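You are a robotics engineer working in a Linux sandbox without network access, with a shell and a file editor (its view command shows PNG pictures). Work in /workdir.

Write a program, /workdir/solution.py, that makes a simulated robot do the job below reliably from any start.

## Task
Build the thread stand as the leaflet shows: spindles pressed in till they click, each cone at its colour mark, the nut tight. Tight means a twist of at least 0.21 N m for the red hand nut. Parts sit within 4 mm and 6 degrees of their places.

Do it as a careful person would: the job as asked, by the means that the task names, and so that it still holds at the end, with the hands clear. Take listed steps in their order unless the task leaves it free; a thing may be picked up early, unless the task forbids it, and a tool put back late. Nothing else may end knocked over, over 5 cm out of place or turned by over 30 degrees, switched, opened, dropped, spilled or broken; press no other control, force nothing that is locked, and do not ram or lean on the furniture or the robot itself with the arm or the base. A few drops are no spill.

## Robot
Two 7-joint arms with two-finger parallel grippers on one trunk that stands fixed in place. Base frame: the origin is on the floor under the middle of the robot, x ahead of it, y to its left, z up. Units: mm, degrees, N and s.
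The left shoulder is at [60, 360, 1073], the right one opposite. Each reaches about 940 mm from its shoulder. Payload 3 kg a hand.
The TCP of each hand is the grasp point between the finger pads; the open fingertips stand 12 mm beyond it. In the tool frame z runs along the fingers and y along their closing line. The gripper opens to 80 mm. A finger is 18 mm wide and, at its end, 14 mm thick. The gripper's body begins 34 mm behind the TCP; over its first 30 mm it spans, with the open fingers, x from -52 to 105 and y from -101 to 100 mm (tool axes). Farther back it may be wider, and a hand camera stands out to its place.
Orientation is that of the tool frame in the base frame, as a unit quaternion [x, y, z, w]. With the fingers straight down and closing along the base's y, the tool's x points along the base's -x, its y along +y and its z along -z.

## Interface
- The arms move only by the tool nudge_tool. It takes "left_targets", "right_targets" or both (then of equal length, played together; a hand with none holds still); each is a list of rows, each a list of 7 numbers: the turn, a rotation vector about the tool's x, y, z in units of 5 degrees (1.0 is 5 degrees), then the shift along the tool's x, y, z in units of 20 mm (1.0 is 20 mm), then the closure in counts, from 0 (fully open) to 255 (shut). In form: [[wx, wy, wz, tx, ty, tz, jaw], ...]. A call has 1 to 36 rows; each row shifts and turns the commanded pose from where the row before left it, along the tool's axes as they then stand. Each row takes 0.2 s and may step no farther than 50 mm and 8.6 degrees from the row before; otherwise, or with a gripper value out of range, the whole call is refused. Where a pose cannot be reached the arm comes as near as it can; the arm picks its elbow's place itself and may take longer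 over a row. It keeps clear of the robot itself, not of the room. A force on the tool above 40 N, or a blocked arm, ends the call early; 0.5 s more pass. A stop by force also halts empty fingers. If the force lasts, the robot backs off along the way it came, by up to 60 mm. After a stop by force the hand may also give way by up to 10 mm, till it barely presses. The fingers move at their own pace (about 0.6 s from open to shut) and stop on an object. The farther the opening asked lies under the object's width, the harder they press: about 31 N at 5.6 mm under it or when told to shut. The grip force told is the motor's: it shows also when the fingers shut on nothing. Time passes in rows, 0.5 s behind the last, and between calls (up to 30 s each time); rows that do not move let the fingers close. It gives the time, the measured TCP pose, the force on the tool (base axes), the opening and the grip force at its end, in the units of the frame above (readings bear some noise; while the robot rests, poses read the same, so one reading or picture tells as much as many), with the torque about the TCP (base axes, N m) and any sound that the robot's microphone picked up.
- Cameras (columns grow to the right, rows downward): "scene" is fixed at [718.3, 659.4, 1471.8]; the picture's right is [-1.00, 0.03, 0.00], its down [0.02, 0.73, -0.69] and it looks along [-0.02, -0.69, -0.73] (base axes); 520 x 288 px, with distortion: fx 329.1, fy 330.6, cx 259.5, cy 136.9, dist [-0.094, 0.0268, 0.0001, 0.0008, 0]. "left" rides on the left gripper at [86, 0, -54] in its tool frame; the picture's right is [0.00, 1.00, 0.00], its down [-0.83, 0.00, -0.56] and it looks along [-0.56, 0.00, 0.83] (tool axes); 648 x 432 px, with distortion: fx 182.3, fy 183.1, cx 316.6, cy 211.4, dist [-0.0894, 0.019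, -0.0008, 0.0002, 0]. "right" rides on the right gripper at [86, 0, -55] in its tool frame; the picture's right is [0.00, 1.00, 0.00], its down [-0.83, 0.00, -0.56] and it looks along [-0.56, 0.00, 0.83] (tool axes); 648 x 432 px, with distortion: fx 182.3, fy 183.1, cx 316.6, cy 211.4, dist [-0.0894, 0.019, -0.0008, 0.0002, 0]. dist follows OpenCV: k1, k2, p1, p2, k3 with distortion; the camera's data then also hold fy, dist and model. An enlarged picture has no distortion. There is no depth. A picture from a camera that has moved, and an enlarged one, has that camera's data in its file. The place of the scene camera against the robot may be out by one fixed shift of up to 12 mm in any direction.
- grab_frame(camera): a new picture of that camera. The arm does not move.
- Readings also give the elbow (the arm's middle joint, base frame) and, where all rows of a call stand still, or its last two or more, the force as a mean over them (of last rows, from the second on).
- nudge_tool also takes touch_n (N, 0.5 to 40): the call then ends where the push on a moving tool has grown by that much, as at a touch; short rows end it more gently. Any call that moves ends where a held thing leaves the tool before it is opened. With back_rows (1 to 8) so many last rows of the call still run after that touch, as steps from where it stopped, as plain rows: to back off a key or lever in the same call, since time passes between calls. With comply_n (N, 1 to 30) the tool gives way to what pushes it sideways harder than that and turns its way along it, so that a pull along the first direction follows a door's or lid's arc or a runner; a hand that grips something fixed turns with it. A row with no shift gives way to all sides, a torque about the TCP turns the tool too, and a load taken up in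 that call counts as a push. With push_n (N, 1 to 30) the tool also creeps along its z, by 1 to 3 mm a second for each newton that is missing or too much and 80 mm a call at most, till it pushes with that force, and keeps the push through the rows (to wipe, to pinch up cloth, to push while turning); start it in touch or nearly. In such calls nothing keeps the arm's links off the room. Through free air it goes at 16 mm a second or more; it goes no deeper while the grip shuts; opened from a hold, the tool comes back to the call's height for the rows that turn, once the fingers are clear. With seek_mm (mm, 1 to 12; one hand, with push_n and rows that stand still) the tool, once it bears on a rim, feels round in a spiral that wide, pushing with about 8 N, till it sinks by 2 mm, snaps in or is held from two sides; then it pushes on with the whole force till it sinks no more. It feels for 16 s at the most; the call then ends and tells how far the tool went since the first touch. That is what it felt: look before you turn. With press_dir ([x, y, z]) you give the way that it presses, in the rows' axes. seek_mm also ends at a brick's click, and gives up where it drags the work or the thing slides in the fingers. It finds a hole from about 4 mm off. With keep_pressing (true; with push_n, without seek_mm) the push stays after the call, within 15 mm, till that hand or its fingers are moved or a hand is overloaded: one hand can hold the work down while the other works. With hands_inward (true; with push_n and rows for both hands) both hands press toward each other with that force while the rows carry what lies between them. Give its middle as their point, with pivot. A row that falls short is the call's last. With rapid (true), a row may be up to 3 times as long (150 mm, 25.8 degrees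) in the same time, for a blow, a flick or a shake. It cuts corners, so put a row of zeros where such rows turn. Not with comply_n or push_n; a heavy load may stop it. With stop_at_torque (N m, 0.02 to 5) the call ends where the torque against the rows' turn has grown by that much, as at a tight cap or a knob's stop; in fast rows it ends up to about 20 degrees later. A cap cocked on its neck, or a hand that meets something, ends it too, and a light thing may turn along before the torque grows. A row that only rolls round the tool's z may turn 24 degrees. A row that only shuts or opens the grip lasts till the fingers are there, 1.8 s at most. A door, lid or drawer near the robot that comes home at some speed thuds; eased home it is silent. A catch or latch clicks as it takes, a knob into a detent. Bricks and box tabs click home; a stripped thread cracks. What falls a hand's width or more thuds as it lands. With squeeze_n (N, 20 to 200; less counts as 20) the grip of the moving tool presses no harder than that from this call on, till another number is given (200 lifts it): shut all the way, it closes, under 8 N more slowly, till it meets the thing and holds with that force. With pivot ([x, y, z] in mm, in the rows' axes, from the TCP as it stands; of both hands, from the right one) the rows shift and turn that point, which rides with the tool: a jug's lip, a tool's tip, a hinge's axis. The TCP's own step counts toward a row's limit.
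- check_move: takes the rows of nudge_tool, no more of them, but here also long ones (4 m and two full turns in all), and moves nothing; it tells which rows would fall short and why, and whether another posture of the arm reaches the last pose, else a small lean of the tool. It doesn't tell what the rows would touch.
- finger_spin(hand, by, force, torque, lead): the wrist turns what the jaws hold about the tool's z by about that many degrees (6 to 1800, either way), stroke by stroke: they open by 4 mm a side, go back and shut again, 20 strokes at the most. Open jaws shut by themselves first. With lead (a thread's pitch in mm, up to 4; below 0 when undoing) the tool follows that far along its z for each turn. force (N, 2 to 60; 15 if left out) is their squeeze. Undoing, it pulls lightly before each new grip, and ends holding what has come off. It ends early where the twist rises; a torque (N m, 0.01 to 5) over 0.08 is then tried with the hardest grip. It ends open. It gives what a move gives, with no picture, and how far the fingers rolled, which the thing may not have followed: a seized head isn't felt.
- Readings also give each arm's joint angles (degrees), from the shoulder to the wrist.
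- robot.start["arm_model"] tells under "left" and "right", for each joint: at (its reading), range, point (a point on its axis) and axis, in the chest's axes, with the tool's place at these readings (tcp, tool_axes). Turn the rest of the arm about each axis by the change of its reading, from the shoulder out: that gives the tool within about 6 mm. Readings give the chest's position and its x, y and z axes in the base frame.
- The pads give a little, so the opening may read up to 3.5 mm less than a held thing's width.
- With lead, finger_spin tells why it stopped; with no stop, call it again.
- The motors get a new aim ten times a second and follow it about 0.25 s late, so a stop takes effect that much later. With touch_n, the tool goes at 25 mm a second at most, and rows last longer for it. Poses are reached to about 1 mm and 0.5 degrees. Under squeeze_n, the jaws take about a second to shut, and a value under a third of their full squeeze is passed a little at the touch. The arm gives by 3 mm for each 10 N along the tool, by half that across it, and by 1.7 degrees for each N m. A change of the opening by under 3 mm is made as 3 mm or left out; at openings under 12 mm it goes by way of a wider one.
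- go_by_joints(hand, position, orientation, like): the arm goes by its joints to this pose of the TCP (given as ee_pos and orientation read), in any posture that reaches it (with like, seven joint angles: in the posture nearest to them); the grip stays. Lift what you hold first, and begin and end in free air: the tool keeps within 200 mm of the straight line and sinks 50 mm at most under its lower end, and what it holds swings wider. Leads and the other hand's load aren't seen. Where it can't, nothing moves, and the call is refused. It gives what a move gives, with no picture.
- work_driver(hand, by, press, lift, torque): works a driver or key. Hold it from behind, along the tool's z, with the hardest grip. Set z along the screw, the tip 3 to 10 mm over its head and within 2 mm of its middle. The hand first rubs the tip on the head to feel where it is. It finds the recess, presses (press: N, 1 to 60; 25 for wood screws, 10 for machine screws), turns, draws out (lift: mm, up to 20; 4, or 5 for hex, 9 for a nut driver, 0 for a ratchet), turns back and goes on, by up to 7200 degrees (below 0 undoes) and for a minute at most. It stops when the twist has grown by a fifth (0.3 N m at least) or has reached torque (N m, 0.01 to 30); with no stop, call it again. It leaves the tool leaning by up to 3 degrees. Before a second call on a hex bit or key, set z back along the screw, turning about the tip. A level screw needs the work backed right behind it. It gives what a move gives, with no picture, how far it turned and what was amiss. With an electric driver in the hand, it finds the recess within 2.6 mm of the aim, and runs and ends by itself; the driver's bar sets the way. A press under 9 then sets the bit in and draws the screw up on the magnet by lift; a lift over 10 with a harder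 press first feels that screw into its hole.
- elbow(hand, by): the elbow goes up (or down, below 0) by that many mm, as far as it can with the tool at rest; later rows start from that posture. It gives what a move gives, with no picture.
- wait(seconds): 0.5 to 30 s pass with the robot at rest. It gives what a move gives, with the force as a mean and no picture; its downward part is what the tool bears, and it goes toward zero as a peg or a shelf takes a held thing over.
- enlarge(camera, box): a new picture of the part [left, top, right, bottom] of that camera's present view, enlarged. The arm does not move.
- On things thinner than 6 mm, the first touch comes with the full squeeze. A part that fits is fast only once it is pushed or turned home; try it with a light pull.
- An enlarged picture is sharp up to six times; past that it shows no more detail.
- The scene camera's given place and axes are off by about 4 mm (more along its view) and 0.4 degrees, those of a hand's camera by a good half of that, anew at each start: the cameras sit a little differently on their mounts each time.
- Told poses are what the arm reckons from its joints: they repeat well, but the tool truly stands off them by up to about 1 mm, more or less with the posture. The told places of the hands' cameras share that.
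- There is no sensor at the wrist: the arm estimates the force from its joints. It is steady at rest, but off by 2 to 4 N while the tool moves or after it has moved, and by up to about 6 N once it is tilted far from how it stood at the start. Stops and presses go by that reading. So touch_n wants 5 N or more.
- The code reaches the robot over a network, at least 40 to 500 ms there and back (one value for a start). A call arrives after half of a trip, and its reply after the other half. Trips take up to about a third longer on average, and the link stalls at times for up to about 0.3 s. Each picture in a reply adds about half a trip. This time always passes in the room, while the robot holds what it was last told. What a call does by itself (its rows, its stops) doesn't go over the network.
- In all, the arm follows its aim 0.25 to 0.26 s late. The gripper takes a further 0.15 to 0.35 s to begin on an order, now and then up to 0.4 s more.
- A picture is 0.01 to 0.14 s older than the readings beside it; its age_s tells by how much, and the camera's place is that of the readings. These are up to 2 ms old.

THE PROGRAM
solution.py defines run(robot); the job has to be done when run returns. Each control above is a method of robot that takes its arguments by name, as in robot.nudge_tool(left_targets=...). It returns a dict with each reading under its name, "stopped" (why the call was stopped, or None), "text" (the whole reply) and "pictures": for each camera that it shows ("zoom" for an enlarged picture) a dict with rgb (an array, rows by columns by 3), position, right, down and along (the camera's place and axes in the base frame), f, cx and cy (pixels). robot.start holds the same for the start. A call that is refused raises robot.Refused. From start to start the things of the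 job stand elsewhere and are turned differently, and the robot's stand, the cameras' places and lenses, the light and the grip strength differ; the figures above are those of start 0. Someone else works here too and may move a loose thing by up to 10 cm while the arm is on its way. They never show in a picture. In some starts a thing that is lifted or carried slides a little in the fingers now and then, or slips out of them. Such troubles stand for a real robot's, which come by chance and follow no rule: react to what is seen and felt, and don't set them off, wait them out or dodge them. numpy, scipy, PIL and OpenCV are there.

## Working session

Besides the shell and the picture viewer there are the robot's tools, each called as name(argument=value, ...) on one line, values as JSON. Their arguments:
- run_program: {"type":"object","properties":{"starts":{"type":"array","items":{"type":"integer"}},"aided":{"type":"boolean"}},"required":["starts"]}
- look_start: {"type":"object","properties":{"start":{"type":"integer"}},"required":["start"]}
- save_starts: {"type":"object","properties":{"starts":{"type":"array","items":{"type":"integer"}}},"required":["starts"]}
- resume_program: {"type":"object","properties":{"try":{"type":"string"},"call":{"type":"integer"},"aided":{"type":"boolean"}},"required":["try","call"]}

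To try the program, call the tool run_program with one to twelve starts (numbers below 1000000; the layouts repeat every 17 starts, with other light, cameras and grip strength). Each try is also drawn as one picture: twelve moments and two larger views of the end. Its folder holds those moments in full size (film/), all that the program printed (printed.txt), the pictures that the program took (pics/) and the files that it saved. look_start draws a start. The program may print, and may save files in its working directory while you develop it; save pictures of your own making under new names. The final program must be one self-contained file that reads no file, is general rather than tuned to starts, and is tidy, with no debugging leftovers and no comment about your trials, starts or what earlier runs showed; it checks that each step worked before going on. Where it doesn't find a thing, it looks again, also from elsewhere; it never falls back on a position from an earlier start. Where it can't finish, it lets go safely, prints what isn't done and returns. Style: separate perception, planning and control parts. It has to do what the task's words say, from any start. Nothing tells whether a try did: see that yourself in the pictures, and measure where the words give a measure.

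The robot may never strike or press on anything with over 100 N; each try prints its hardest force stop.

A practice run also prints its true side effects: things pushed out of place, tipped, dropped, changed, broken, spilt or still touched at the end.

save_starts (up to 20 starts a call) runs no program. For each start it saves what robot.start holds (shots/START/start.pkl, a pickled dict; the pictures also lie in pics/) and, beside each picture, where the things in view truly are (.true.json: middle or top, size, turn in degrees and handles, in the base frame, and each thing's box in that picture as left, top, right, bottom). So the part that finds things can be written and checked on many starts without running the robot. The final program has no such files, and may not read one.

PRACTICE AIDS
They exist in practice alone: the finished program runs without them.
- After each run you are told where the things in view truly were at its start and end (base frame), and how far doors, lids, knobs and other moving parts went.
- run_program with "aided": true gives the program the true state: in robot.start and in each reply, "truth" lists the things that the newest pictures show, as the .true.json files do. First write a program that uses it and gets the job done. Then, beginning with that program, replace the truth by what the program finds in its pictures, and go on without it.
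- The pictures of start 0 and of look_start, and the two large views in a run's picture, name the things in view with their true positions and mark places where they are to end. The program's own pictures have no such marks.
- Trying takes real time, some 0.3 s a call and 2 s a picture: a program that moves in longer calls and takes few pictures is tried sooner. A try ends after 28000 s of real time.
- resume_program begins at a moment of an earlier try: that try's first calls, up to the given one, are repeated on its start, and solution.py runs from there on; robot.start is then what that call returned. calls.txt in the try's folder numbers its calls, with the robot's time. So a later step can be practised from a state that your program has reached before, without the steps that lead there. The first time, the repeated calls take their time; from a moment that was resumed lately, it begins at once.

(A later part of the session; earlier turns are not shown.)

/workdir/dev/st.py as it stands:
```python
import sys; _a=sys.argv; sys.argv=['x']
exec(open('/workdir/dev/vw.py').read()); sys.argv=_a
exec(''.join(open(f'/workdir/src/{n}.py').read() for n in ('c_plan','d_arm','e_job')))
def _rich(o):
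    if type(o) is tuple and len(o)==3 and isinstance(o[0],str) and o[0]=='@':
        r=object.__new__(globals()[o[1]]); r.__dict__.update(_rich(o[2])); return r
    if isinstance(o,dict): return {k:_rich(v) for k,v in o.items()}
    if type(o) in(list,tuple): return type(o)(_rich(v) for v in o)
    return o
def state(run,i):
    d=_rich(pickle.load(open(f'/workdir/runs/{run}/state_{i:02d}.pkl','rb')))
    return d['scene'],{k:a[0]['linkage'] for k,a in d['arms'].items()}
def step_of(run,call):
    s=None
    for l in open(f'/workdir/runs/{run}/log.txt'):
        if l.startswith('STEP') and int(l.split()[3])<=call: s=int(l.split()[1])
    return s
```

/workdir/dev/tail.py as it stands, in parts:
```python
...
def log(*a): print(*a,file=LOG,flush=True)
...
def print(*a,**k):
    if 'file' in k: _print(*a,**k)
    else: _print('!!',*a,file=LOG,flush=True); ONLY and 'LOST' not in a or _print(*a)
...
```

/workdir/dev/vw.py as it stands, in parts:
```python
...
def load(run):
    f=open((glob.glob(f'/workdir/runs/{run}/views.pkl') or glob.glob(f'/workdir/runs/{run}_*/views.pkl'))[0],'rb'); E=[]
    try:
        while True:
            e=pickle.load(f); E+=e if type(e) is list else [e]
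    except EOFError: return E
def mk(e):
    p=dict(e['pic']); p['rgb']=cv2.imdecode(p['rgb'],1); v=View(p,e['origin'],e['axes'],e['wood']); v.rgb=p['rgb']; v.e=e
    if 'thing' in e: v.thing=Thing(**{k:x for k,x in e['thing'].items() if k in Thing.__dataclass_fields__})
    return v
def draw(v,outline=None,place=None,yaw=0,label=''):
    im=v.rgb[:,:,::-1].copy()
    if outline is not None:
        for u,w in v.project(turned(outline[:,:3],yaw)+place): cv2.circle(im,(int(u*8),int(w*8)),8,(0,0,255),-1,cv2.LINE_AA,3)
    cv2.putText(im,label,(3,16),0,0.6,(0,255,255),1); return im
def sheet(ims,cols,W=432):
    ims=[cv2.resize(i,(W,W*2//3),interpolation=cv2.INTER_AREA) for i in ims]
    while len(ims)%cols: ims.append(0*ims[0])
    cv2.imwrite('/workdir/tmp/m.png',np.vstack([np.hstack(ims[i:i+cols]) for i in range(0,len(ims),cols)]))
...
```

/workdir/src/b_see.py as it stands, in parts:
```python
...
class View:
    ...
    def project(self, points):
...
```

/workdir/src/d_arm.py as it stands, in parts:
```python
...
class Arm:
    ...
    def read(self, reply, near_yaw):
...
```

```bash
cd /workdir && cat > dev/sab.sh <<'EOF'
#!/bin/bash
# concise story of sabotage runs
for d in /workdir/runs/$1*; do echo "=== $(basename $d)"; grep -E "^(====|!!|NOTE|RECOVER|PICK|END|Trace|[A-Za-z]*Error)" $d/log.txt | sed -E 's/np.float64\(([-0-9]+)[.0-9]*\)/\1/g; s/Grip\(side=.(.)[a-z]*., lean=([-0-9.]*), behind=([-0-9.]*), above=([0-9.]*)\).*/\1 \2 \3 \4/; s/Trying again: //; s/ +/ /g' | grep -v "RECOVER \[\]" | awk '/^====/{h=$0;p="";next} /^PICK/{ if(h!=""){p=$0} else print; next} {if(h!=""){print h; print p; h=""} print}' | cut -c1-${W:-170} | uniq; done
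EOF
chmod +x dev/sab.sh; dev/sab.sh 029 | head -230
```

```text
=== 029_start0
==== ('plate', 124.0)
PICK plate [ 627. -218. 740.] l 20 1 16.5
NOTE sabotage [ 642.5 -171.7 886.7 -41.3 20.3] 0.0
!! dropped.
PICK plate [ 628. -213.1 740. ] l 20 1 16.5
==== ('plate', 52.0)
PICK plate [ 732. -222.5 740. ] r 40 4 16.5
NOTE sabotage [751.8 17.5 887.1 -5.6 40.2] 0.0
!! dropped.
PICK plate [ 720.6 -304. 740. ] r 40 4 16.5
NOTE sabotage [ 724.9 -227.9 887.2 -35.8 40.1] 0.0
!! dropped.
PICK plate [ 636.7 -296.9 740. ] r 40 4 16.5
==== ('plate', -124.0)

!! no plate is to be had.
NOTE posture right [8.9, 4.6, 3.4, 116.6, -9.3, 34.8, -161.1] [ 0.4 0. 0.3 -0.1 -0.2]
!! no plate is to be had.
!! LOST no plate is to be had
==== ('holder', -52.0)
PICK holder [660. 132. 740.] r 35 0 26
NOTE sabotage [725.5 37.9 894.6 18. 35.2] 0.0
!! dropped.
PICK holder [ 681.3 -119.2 740. ] r 20 0 26
==== ('holder', -124.0)
PICK holder [709.4 60.4 740. ] r 35 0 26
NOTE sabotage [708.7 60. 844.6 34.9 35.1] 0.0
!! dropped.
PICK holder [709.8 60.1 740. ] r 35 0 26
NOTE sabotage [726. 14. 891.2 31.3 35. ] 0.0
!! dropped.
PICK holder [708.8 60.7 740. ] r 35 0 26
!! the holder is not where it was put.
NOTE fallen 105 fallen holder [ 586. -126.2 753. ] -90 q 0.43 False []
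NOTE fallen 108 fallen holder [614. 118.6 753. ] -90 q 0.42 False []
NOTE fallen 111 fallen holder [760. 66. 756.] -90 q 0.38 False []
NOTE fallen 116 fallen holder [ 586. -111.3 753. ] -90 q 0.41 False []
NOTE fallen 119 fallen holder [ 584. -125.1 753. ] -90 q 0.42 False []
NOTE fallen 123 fallen holder [772. 16. 756.] -3 q 0.41 False []
!! no holder is to be had.
NOTE fallen 126 fallen holder [614. 117.7 753. ] -90 q 0.40 False []
NOTE fallen 129 fallen holder [760. 66. 756.] -90 q 0.40 False []
NOTE fallen 134 fallen holder [ 586. -107.3 753. ] -90 q 0.42 False []
NOTE fallen 137 fallen holder [ 586. -126.4 753. ] -90 q 0.43 False []
NOTE fallen 141 fallen holder [776. -56. 756.] -45 q 0.44 False []
!! no holder is to be had.
NOTE fallen 144 fallen holder [614. 117.2 753. ] -90 q 0.40 False []
NOTE fallen 147 fallen holder [760. 66. 756.] -90 q 0.38 False []
NOTE fallen 152 fallen holder [602. 20.6 753. ] -90 q 0.45 False []
NOTE fallen 155 fallen holder [ 586. -126. 753.] -90 q 0.42 False []
NOTE fallen 159 fallen holder [772. 16. 756.] -3 q 0.40 False []
!! no holder is to be had.
NOTE fallen 162 fallen holder [614. 117.5 753. ] -90 q 0.41 False []
NOTE fallen 165 fallen holder [760. 66. 756.] -90 q 0.38 False []
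NOTE fallen 168 fallen holder [761.2 65.3 756. ] -90 q 0.44 False []
NOTE fallen 172 fallen holder [ 586. -109.2 753. ] -90 q 0.42 False []
NOTE fallen 175 fallen holder [ 586. -124.7 753. ] -90 q 0.43 False []
NOTE fallen 179 fallen holder [774. -56. 756.] 45 q 0.45 False []
!! LOST no holder is to be had
==== ('cone', -124.0, 'yellow')
PICK yellow cone [687. 215.9 740. ] l 40 0 88
!! the yellow cone is no longer where it was.
PICK yellow cone [684.4 206.2 740. ] r 25 0 88
!! the yellow cone is not where it was put.
PICK yellow cone [ 816.5 -102.7 740. ] r 25 0 88
!! the yellow cone is not where it was put.
PICK yellow cone [ 817. -101. 740.] r 20 0 88
!! the yellow cone is no longer where it was.
PICK yellow cone [ 817. -101.2 740. ] r 20 0 88
!! the yellow cone is no longer where it was.
PICK yellow cone [ 817.3 -101.2 740. ] r 20 0 88
!! LOST the yellow cone is no longer where it was
END 724 1729.7 real 1853 cpu 554
=== 029_start11
==== ('plate', 124.0)
PICK plate [ 647.7 -197.8 740. ] l 20 1 16.5
NOTE sabotage [750.9 130.5 888.3 -16.5 19.9] 0.0
!! dropped.
RECOVER [('black cone plate', [725.0, 90.0, 754.0], -51.0, 19)]
PICK plate [ 599. -295.2 740. ] l 30 1 16.5
NOTE sabotage [678.4 -70.1 887.9 -32.4 30. ] 0.0
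!! dropped.
RECOVER [('black cone plate', [725.0, 90.0, 754.0], -51.0, 19), ('black cone plate', [658.0, -112.0, 768.0], -73.0, 90)]
PICK plate [ 723.2 -340.7 740. ] r 20 1 16.5
NOTE sabotage [ 697.3 -301.1 806.3 4.2 20. ] 0.0
!! dropped.
RECOVER [('black cone plate', [725.0, 90.0, 754.0], -51.0, 19), ('black cone plate', [658.0, -112.0, 768.0], -73.0, 90)]
PICK plate [ 723.2 -337.4 740. ] r 20 1 16.5
PICK plate [ 640. -200. 740.] l 20 1 16.5
==== ('plate', -52.0)

!! no plate is to be had.
RECOVER [('black cone plate', [725.0, 90.0, 754.0], -51.0, 19), ('black cone plate', [651.0, -88.0, 768.0], -73.0, 90)]
!! no plate is to be had.
RECOVER [('black cone plate', [725.0, 90.0, 754.0], -51.0, 19), ('black cone plate', [651.0, -88.0, 768.0], -73.0, 90)]
!! no plate is to be had.
RECOVER [('black cone plate', [725.0, 90.0, 754.0], -51.0, 19), ('black cone plate', [651.0, -88.0, 768.0], -73.0, 90)]
!! LOST no plate is to be had
==== ('holder', 124.0)
PICK holder [694. -98.3 740. ] l 20 0 26
NOTE sabotage [691.6 -99.7 867.1 -34.9 20.2] 0.0
!! dropped.
RECOVER [('black cone plate', [725.0, 90.0, 754.0], -51.0, 19), ('black cone plate', [651.0, -89.0, 767.0], -73.0, 90)]
PICK holder [706.7 -34.6 740. ] l 20 0 26
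NOTE sabotage [705.1 -35.5 867.1 20.2 19.9] 0.0
!! dropped.
RECOVER [('black cone plate', [725.0, 90.0, 754.0], -51.0, 19), ('black cone plate', [651.0, -89.0, 767.0], -73.0, 90)]
PICK holder [693.4 -97.5 740. ] l 20 0 26
NOTE sabotage [691. -97.2 892. -39.9 20. ] 0.0
!! dropped.
RECOVER [('black cone plate', [725.0, 90.0, 754.0], -51.0, 19), ('black cone plate', [652.0, -85.0, 767.0], -63.0, 90)]
PICK holder [ 693.6 -101.2 740. ] l 20 0 26
==== ('holder', -52.0)
PICK holder [689.9 59.3 740. ] r 35 0 26
!! the holder is not where it was put.
NOTE fallen 129 fallen holder [758. 68.8 756. ] -90 q 0.43 False []
NOTE fallen 132 fallen holder [604. 116.4 753. ] -90 q 0.40 False []
NOTE fallen 135 fallen holder [ 572. -125.9 753. ] -90 q 0.38 False []
NOTE fallen 140 fallen holder [710. 89.9 750. ] 63 q 0.45 False []
NOTE fallen 143 fallen holder [ 572. -124.2 753. ] -90 q 0.36 False []
NOTE fallen 146 fallen holder [724. 78.1 750. ] -12 q 0.41 False []
RECOVER [('black cone plate', [725.0, 90.0, 754.0], -50.0, 19), ('black cone plate', [652.0, -85.0, 767.0], -63.0, 90)]
PICK holder [676.3 122.3 740. ] r 20 0 26
!! the holder is not where it was put.
NOTE fallen 156 fallen holder [760. 67.3 756. ] -90 q 0.43 False []
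NOTE fallen 161 fallen holder [ 570. -127.6 753. ] -90 q 0.36 False []
NOTE fallen 164 fallen holder [760. 66.8 756. ] -90 q 0.44 False []
NOTE fallen 168 fallen holder [710. 89.7 750. ] 63 q 0.45 False []
NOTE fallen 171 fallen holder [ 572. -124. 753.] -90 q 0.36 False []
NOTE fallen 174 fallen holder [604. 116.2 753. ] -90 q 0.42 False []
RECOVER [('black cone plate', [725.0, 90.0, 754.0], -50.0, 19), ('black cone plate', [652.0, -85.0, 767.0], -63.0, 90)]
!! no holder is to be had.
NOTE fallen 180 fallen holder [758. 68.9 756. ] -90 q 0.44 False []
NOTE fallen 183 fallen holder [726. 76.2 750. ] 0 q 0.42 False []
NOTE fallen 187 fallen holder [592. 17.3 753. ] -90 q 0.42 False []
NOTE fallen 190 fallen holder [ 572. -126. 753.] -90 q 0.36 False []
NOTE fallen 193 fallen holder [604. 117.9 753. ] -90 q 0.42 False []
RECOVER [('black cone plate', [725.0, 90.0, 754.0], -50.0, 19), ('black cone plate', [652.0, -85.0, 767.0], -63.0, 90)]
PICK holder [589.7 4.7 740. ] r 40 0 26
!! the holder is no longer where it was.
NOTE fallen 200 fallen holder [604. 117.1 753. ] -90 q 0.41 False []
NOTE fallen 203 fallen holder [760. 68.8 756. ] -90 q 0.45 False []
NOTE fallen 206 fallen holder [758. 67. 756.] -90 q 0.43 False []
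NOTE fallen 210 fallen holder [592. 40.8 753. ] -90 q 0.33 False []
NOTE fallen 213 fallen holder [ 572. -125.5 753. ] -90 q 0.36 False []
NOTE fallen 216 fallen holder [758. 68.4 756. ] -90 q 0.41 False []
RECOVER [('black cone plate', [725.0, 90.0, 754.0], -50.0, 19), ('black cone plate', [652.0, -85.0, 767.0], -63.0, 90)]
PICK holder [598.5 7.4 740. ] r 40 4 26
!! the holder is no longer where it was.
NOTE fallen 225 fallen holder [758. 68.4 756. ] -90 q 0.44 False []
NOTE fallen 228 fallen holder [758. 67.4 756. ] -90 q 0.43 False []
NOTE fallen 232 fallen holder [592. 41.6 753. ] -90 q 0.32 False []
NOTE fallen 235 fallen holder [ 570. -128.6 753. ] -90 q 0.36 False []
NOTE fallen 238 fallen holder [604. 117.7 753. ] -90 q 0.41 False []
RECOVER [('black cone plate', [725.0, 90.0, 754.0], -50.0, 19), ('black cone plate', [652.0, -85.0, 767.0], -63.0, 90)]
PICK holder [598.7 7.9 740. ] r 40 4 26
!! the holder is no longer where it was.
NOTE fallen 245 fallen holder [826. -12.9 756. ] -54 q 0.42 False []
NOTE fallen 248 fallen holder [760. 69.6 756. ] -90 q 0.43 False []
NOTE fallen 251 fallen holder [726. 76.9 750. ] 0 q 0.44 False []
NOTE fallen 255 fallen holder [592. 41.8 753. ] -90 q 0.32 False []
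NOTE fallen 258 fallen holder [ 572. -125.6 753. ] -90 q 0.36 False []
NOTE fallen 261 fallen holder [604. 116.6 753. ] -90 q 0.41 False []
RECOVER [('black cone plate', [725.0, 90.0, 754.0], -50.0, 19), ('black cone plate', [652.0, -85.0, 767.0], -63.0, 90)]
PICK holder [598.5 7.9 740. ] r 40 4 26
!! LOST the holder is no longer where it was
==== ('cone', -124.0, 'yellow')
PICK yellow cone [693.9 192.9 740. ] r 25 0 88
NOTE sabotage [756.4 -80.6 985.8 -1.1 24.9] 0.0
!! dropped.
NOTE fallen 272 yellow fallen cone [672.2 -44.4 740. ] -179 q 0.80 True [([655.0, -140.0, 745.0], -101.0, 180), ([676.0, -45.0, 763.0], -88.0, 95)]
RECOVER [('black cone plate', [724.0, 90.0, 754.0], -50.0, 19), ('black cone plate', [655.0, -140.0, 745.0], -101.0, 180), ('yellow thread cone', [676.0, -45.0, 763.0], -
NOTE fallen 274 yellow fallen cone [672.9 -44.4 740. ] -179 q 0.80 True [([655.0, -140.0, 745.0], -101.0, 180), ([676.0, -45.0, 763.0], -88.0, 95)]
NOTE take yellow fallen cone r 71.5 0 80.0
PICK yellow cone [ 570. -320. 740.] r 20 0 88
!! the yellow cone is not where it was put.
NOTE posture left [6.1, 4.5, 6.3, 116.8, -10.2, 34.6, -160.5] [0. 0.1 0.3 0. 0.1]
RECOVER [('black cone plate', [724.0, 90.0, 754.0], -50.0, 19), ('black cone plate', [655.0, -140.0, 745.0], -101.0, 180)]
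PICK yellow cone [818.1 -99.8 740. ] r 25 0 98
!! the yellow cone is no longer where it was.
RECOVER [('black cone plate', [724.0, 90.0, 754.0], -50.0, 19), ('black cone plate', [655.0, -140.0, 745.0], -101.0, 180)]
PICK yellow cone [818.3 -99.5 740. ] r 20 0 88
!! the yellow cone is not where it was put.
RECOVER [('black cone plate', [724.0, 90.0, 754.0], -50.0, 19), ('black cone plate', [655.0, -140.0, 745.0], -101.0, 180)]
PICK yellow cone [818.5 -99.5 740. ] r 20 0 98
!! the yellow cone is no longer where it was.
RECOVER [('black cone plate', [724.0, 90.0, 754.0], -50.0, 19), ('black cone plate', [655.0, -140.0, 745.0], -101.0, 180)]
PICK yellow cone [818.6 -99.5 740. ] r 20 0 98
!! the yellow cone is no longer where it was.
RECOVER [('black cone plate', [724.0, 90.0, 754.0], -50.0, 19), ('black cone plate', [655.0, -140.0, 745.0], -101.0, 180)]
PICK yellow cone [818.2 -99.7 740. ] r 25 0 98
!! LOST the yellow cone is no longer where it was
END 1037 2684.3 real 2452 cpu 790
=== 029_start13
==== ('plate', 124.0)
PICK plate [ 704.4 -195. 740. ] l 35 1 16.5
NOTE sabotage [727.4 137.7 889.2 -19.8 34.9] 0.0
!! dropped.
RECOVER [('black cone plate', [709.0, 96.0, 756.0], -69.0, 25)]
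PICK plate [ 598.2 -218.4 740. ] l 25 1 16.5
==== ('plate', -52.0)
PICK plate [ 608.3 -333. 740. ] r 20 1 16.5
NOTE sabotage [ 635.2 -270.8 828. 2.1 20. ] 0.0
!! dropped.
RECOVER [('black cone plate', [709.0, 96.0, 756.0], -69.0, 25)]
PICK plate [ 618.7 -312.7 740. ] r 20 1 16.5
NOTE sabotage [729.7 -64. 877.7 -6.1 19.9] 0.0
!! dropped.
RECOVER [('black cone plate', [709.0, 96.0, 756.0], -69.0, 25)]
PICK plate [ 712.1 -103.4 740. ] r 20 1 16.5
==== ('plate', -124.0)

!! no plate is to be had.
RECOVER [('black cone plate', [709.0, 96.0, 756.0], -69.0, 25)]
!! no plate is to be had.
RECOVER [('black cone plate', [709.0, 96.0, 756.0], -69.0, 25)]
!! no plate is to be had.
RECOVER [('black cone plate', [709.0, 96.0, 756.0], -69.0, 25)]
!! LOST no plate is to be had
==== ('holder', -52.0)
PICK holder [658.7 21.3 740. ] l 25 0 26
NOTE sabotage [721.6 2. 894.6 0.3 25.1] 0.0
!! dropped.
NOTE fallen 89 fallen holder [709.3 33. 740. ] -168 q 0.65 True [([709.0, 33.0, 754.0], -82.0, 95)]
RECOVER [('cone holder', [709.0, 33.0, 754.0], -82.0, 95), ('black cone plate', [709.0, 96.0, 756.0], -69.0, 25)]
NOTE fallen 91 fallen holder [709.1 33.1 740. ] -169 q 0.66 True [([709.0, 33.0, 754.0], -82.0, 95)]
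NOTE take fallen holder r 15 0.0 19
NOTE fallen 93 fallen holder [ 679.2 -210.4 740. ] 180 q 0.58 True [([680.0, -211.0, 754.0], -94.0, 95)]
NOTE take fallen holder r 71.2 0 20.0
```

```bash
cd /workdir && for s in 4 6 9; do W=150 dev/sab.sh 029_start$s | awk '/==== \(.holder/{exit} {print}' | head -24; done; grep -h "RECOVER" runs/029_start{4,6,9}/log.txt | sed -E 's/np.float64\(([-0-9]+)[.0-9]*\)/\1/g' | sort | uniq -c | cut -c1-200 | head -20; ls runs/029_start0
```

```text
=== 029_start4
==== ('plate', 124.0)
PICK plate [ 649.2 -214.5 740. ] l 40 4 16.5
NOTE sabotage [710.1 -54.7 887. -31.9 40.2] 0.0
!! dropped.
PICK plate [ 693.1 -104.7 740. ] l 20 1 16.5
NOTE sabotage [797.5 145.8 888.1 -15.5 20.2] 0.0
!! dropped.
PICK plate [ 562.1 -272.8 740. ] l 40 4 16.5
==== ('plate', -124.0)

!! no plate is to be had.
!! LOST no plate is to be had
=== 029_start6
==== ('plate', 124.0)
PICK plate [ 610.8 -183.7 740. ] l 40 1 16.5
NOTE sabotage [679.1 -30.1 886.8 -22.7 40.1] 0.0
!! dropped.
PICK plate [ 598.9 -293.8 740. ] l 40 4 16.5
==== ('plate', -52.0)
PICK plate [ 729. -216.5 740. ] r 20 1 16.5
NOTE sabotage [ 729.2 -216.7 886.3 10. 20.2] 0.0
!! dropped.
PICK plate [ 733.7 -210.4 740. ] r 20 1 16.5
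!! the plate is no longer where it was.
PICK plate [ 690.8 -162.5 740. ] l 25 1 16.5
==== ('plate', -124.0)

!! no plate is to be had.
!! LOST no plate is to be had
=== 029_start9
==== ('plate', 52.0)
PICK plate [ 716.3 -297.3 740. ] r 40 4 16.5
NOTE sabotage [733.7 -59.4 888.2 -8.5 39.8] 0.0
!! dropped.
PICK plate [ 702.6 -217.9 740. ] r 40 4 16.5
NOTE sabotage [736.3 12.9 888.1 1.5 40. ] 0.0
!! dropped.
PICK plate [ 637.5 -344.6 740. ] r 40 4 16.5
NOTE sabotage [ 640. -318.7 887.6 -46.6 40. ] 0.0
!! dropped.
NOTE posture right [9.5, 4.4, 2.9, 116.9, -9.4, 34.5, -161.0] [-0.3 0. 0.4 -0.1 -0. ]
PICK plate [ 640. -338.2 740. ] r 40 4 16.5
      1 RECOVER [('cone holder', [637.0, -31.0, 754.0], 169.0, 95), ('blue thread cone', [654.0, 81.0, 765.0], -77.0, 91)]
      6 RECOVER [('cone holder', [637.0, -31.0, 754.0], 169.0, 95)]
      1 RECOVER [('cone holder', [700.0, 126.0, 754.0], -30.0, 95)]
      1 RECOVER [('yellow thread cone', [680.0, -26.0, 763.0], -99.0, 95)]
     35 RECOVER []
calls.txt
film
film.png
log.txt
pics
printed.txt
solution.py
state_00.pkl
state_01.pkl
state_02.pkl
state_03.pkl
state_04.pkl
state_05.pkl
state_06.pkl
state_07.pkl
state_08.pkl
state_09.pkl
state_10.pkl
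state_11.pkl
state_12.pkl
state_19.pkl
views.pkl
```

```bash
cd /workdir && cat > tmp/p1.py <<'EOF'
exec(open('/workdir/dev/st.py').read())
# list wide views after plate drops and the plates in truth which are stray
for run in sys.argv[1:]:
    E=load(run); last=None
    for i,e in enumerate(E):
        if e['pic'].get('dist') is None or not e['truth']: continue
        P=[(tuple(int(x) for x in t['centre']),t['tilt']) for t in e['truth'] if 'plate' in t['name'] and t['centre'][2]!=777]
        if P!=last: print(run,i,e['origin'].round(),P)
        last=P
        if i>75: break
EOF
python3 tmp/p1.py 029_start6 029_start9 | cut -c1-200
```

```text
029_start6 0 [ 742.  229. 1097.] [((607, -184, 745), 0), ((598, -296, 745), 0), ((730, -216, 745), 0), ((765, -331, 745), 0)]
029_start6 31 [ 760.  146. 1103.] [((663, -58, 745), 0), ((598, -296, 745), 0), ((730, -216, 745), 0), ((765, -331, 745), 0)]
029_start6 45 [ 789. -349.  879.] [((663, -58, 745), 0), ((730, -216, 745), 0), ((765, -331, 745), 0)]
029_start6 50 [ 790. -205.  884.] [((663, -58, 745), 0), ((730, -216, 745), 0)]
029_start6 52 [ 760.  -55. 1107.] [((663, -58, 745), 0), ((732, -216, 745), 0)]
029_start6 55 [ 794. -194.  884.] [((663, -58, 745), 0), ((689, -163, 745), 0)]
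029_start6 65 [ 742.  229. 1096.] [((663, -58, 745), 0)]
029_start9 0 [ 743.  228. 1096.] [((622, -194, 745), 0), ((636, -345, 745), 0), ((703, -218, 745), 0), ((718, -298, 745), 0)]
029_start9 34 [ 734. -317.  887.] [((636, -345, 745), 0), ((703, -218, 745), 0), ((718, -298, 745), 0)]
029_start9 36 [ 745.   59. 1110.] [((636, -345, 745), 0), ((703, -218, 745), 0), ((723, -106, 745), 0)]
029_start9 41 [ 744.   59. 1110.] [((636, -345, 745), 0), ((715, -22, 745), 0), ((723, -106, 745), 0)]
029_start9 46 [ 745.   60. 1109.] [((637, -341, 745), 0), ((715, -22, 745), 0), ((723, -106, 745), 0)]
029_start9 56 [782. -84. 886.] [((715, -22, 745), 0), ((723, -106, 745), 0)]
029_start9 61 [777. -22. 886.] [((715, -22, 745), 0)]
029_start9 66 [ 709. -146.  888.] []
```

```bash
cd /workdir && cat > tmp/p2.py <<'EOF'
import sys; a=sys.argv[1:]; sys.argv=['x']
exec(open('/workdir/dev/st.py').read())
# crops round a place: run:view:x:y
ims=[]
for x in a:
    r,i,X,Y=x.split(':'); v=mk(load(r)[int(i)])
    u,w=v.project(np.array([float(X),float(Y),750.]))
    u,w=int(u),int(w); im=cv2.copyMakeBorder(v.rgb,100,100,100,100,0)[w+60:w+140,u+40:u+160]
    v.rgb=cv2.resize(im,(480,320),interpolation=cv2.INTER_CUBIC); ims.append(draw(v,label=x[4:]))
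sheet(ims,3,400)
EOF
python3 tmp/p1.py 029_start0 029_start4 029_start11 029_start13 | cut -c1-150; python3 tmp/p2.py 029_start6:31:663:-58 029_start6:32:663:-58 029_start6:35:663:-58 029_start0:42:750:-16 029_start4:41:782:109 029_start11:32:725:90
```

```text
029_start0 0 [ 747.  230. 1099.] [((626, -218, 745), 0), ((636, -297, 745), 0), ((732, -222, 745), 0), ((720, -304, 745), 0)]
029_start0 31 [ 763.  148. 1106.] [((627, -218, 745), 0), ((636, -297, 745), 0), ((732, -222, 745), 0), ((720, -304, 745), 0)]
029_start0 40 [ 753. -240.  897.] [((636, -297, 745), 0), ((732, -222, 745), 0), ((720, -304, 745), 0)]
029_start0 42 [ 757.   62. 1105.] [((636, -297, 745), 0), ((750, -16, 761), 0), ((720, -304, 745), 0)]
029_start0 47 [ 758.   63. 1104.] [((636, -297, 745), 0), ((750, -16, 761), 0), ((722, -285, 745), 0)]
029_start0 56 [ 783. -283.  878.] [((750, -16, 761), 0), ((722, -285, 745), 0)]
029_start0 61 [ 748.  229. 1098.] [((750, -16, 761), 0)]
029_start4 0 [ 748.  231. 1101.] [((647, -214, 745), 0), ((561, -273, 745), 0), ((729, -223, 745), 0), ((725, -339, 745), 0)]
029_start4 36 [ 797.  146. 1109.] [((692, -105, 745), 0), ((561, -273, 745), 0), ((729, -223, 745), 0), ((725, -339, 745), 0)]
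029_start4 41 [ 800.  144. 1109.] [((782, 109, 761), 0), ((561, -273, 745), 0), ((729, -223, 745), 0), ((725, -339, 745), 0)]
029_start4 49 [ 766. -219.  888.] [((782, 109, 761), 0), ((729, -223, 745), 0), ((725, -339, 745), 0)]
029_start4 54 [ 782. -340.  854.] [((782, 109, 761), 0), ((725, -339, 745), 0)]
029_start4 59 [ 750.  229. 1100.] [((782, 109, 761), 0)]
029_start11 0 [ 743.  230. 1096.] [((645, -199, 745), 0), ((598, -295, 745), 0), ((748, -214, 745), 0), ((721, -341, 745), 0)]
029_start11 31 [ 759.  154. 1103.] [((725, 90, 754), 19), ((598, -295, 745), 0), ((748, -214, 745), 0), ((721, -341, 745), 0)]
029_start11 36 [ 758.  153. 1103.] [((725, 90, 754), 19), ((658, -112, 768), 90), ((748, -214, 745), 0), ((721, -341, 745), 0)]
029_start11 49 [ 638. -197. 1105.] [((725, 90, 754), 19), ((658, -112, 768), 90), ((748, -214, 745), 0), ((721, -338, 745), 0)]
029_start11 62 [ 681. -243.  882.] [((725, 90, 754), 19), ((658, -112, 768), 90), ((748, -214, 745), 0), ((640, -200, 745), 0)]
029_start11 67 [ 774. -226.  895.] [((725, 90, 754), 19), ((651, -88, 768), 90), ((748, -214, 745), 0)]
029_start11 72 [ 745.  228. 1095.] [((725, 90, 754), 19), ((651, -88, 768), 90)]
029_start13 0 [ 744.  230. 1096.] [((597, -220, 745), 0), ((608, -333, 745), 0), ((702, -195, 745), 0), ((703, -319, 745), 0)]
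029_start13 31 [ 728.  159. 1103.] [((597, -220, 745), 0), ((608, -333, 745), 0), ((709, 96, 756), 25), ((703, -319, 745), 0)]
029_start13 45 [ 758. -315.  863.] [((608, -333, 745), 0), ((709, 96, 756), 25), ((703, -319, 745), 0)]
029_start13 50 [ 670. -328.  859.] [((608, -333, 745), 0), ((709, 96, 756), 25)]
029_start13 52 [ 751.  -22. 1105.] [((616, -316, 745), 0), ((709, 96, 756), 25)]
029_start13 59 [ 751.  -21. 1104.] [((712, -105, 745), 0), ((709, 96, 756), 25)]
029_start13 67 [ 745.  228. 1095.] [((709, 96, 756), 25)]
```

View /workdir/tmp/m.png

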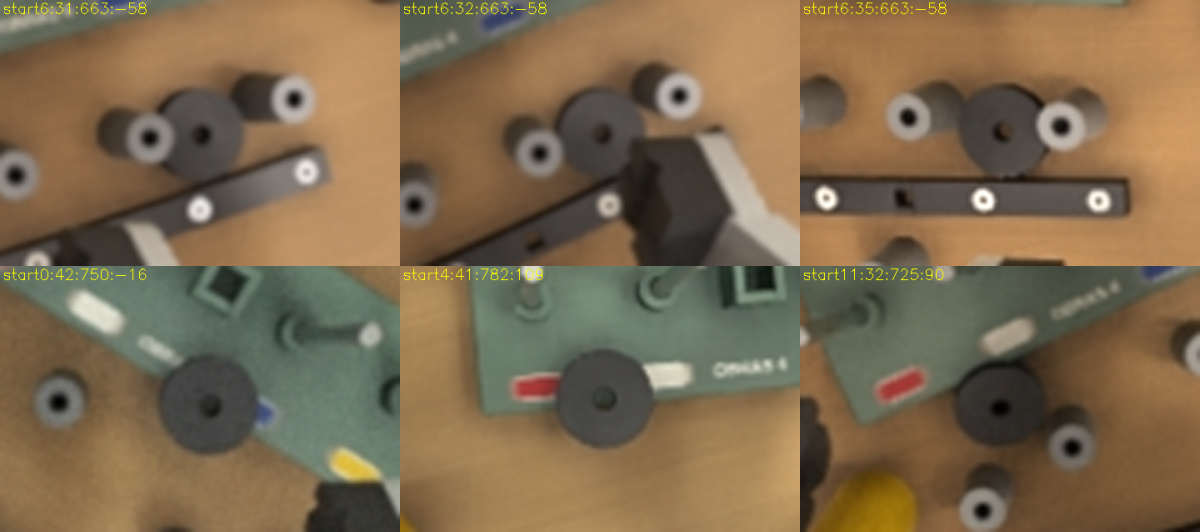

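```bash
cd /workdir && for d in runs/0{15,16,17,18,19,20,21,22,23,24,25,26,27,28,29}_*; do [ -f $d/log.txt ] && grep -n -E "slipped out|RECOVER|left the tool" $d/log.txt | sed -E 's/np.float64\(([-0-9]+)[.0-9]*\)/\1/g' | awk -v d=$(basename $d) '/slipped out/{s=$0; next} /left the tool/{t=$0; next} s!=""&&/RECOVER/{print d, substr(s,index(s,"the"),24), substr(t,index(t,"["),40), substr($0,index($0,"["),120); s=""} END{if(s!="")print d, s, substr(t,index(t,"["),40)}'; done
```

```text
022_start2 the plate slipped out of [ 751.3 -126.   886.7   16.8   20.1] e [ [('black cone plate', [674.0, -295.0, 745.0], -77.0, 180)]
022_start2 the holder slipped out o [ 764.4 -122.   896.6   16.8   20.3] e [ [('cone holder', [655.0, 190.0, 754.0], 175.0, 95), ('cone holder', [597.0, -65.0, 757.0], -37.0, 180), ('black cone pla
022_start3 the spindle slipped out  [ 813.  -288.1  976.6  -26.7   25. ] e [ []
022_start6 the fallen holder slippe [560.4 230.4 774.5 225.   -0.1] e [ 69.9 [('cone holder', [633.0, 197.0, 754.0], -119.0, 95)]
024_start12 the yellow cone slipped  [650.  180.  834.5 -10.   71.6] e [ -1.7 []
024_start3 the holder slipped out o [ 569.5 -398.8  773.5  -65.    71.1] e [ [('cone holder', [534.0, -195.0, 754.0], 39.0, 95)]
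025_start26 the blue cone slipped ou [773.4  -6.7 958.1 -35.   25.1] e [-15.  []
025_start31 the holder slipped out o [789.6 137.9 895.8 -16.5  25.1] e [-158. []
026_start18 the holder slipped out o  []
026_start21 the spindle slipped out   []
026_start21 the fallen spindle slipp  []
026_start21 the fallen spindle slipp  []
026_start21 the fallen spindle slipp  []
026_start21 420:<run_path>.Lost: the fallen spindle slipped out of the fingers 
026_start25 the spindle slipped out   []
028_start2 the fallen spindle slipp  []
028_start2 the fallen spindle slipp [801.6 -80.3 794.3 292.2  45.4] F [1.6 1 []
028_start5 the spindle slipped out   []
```

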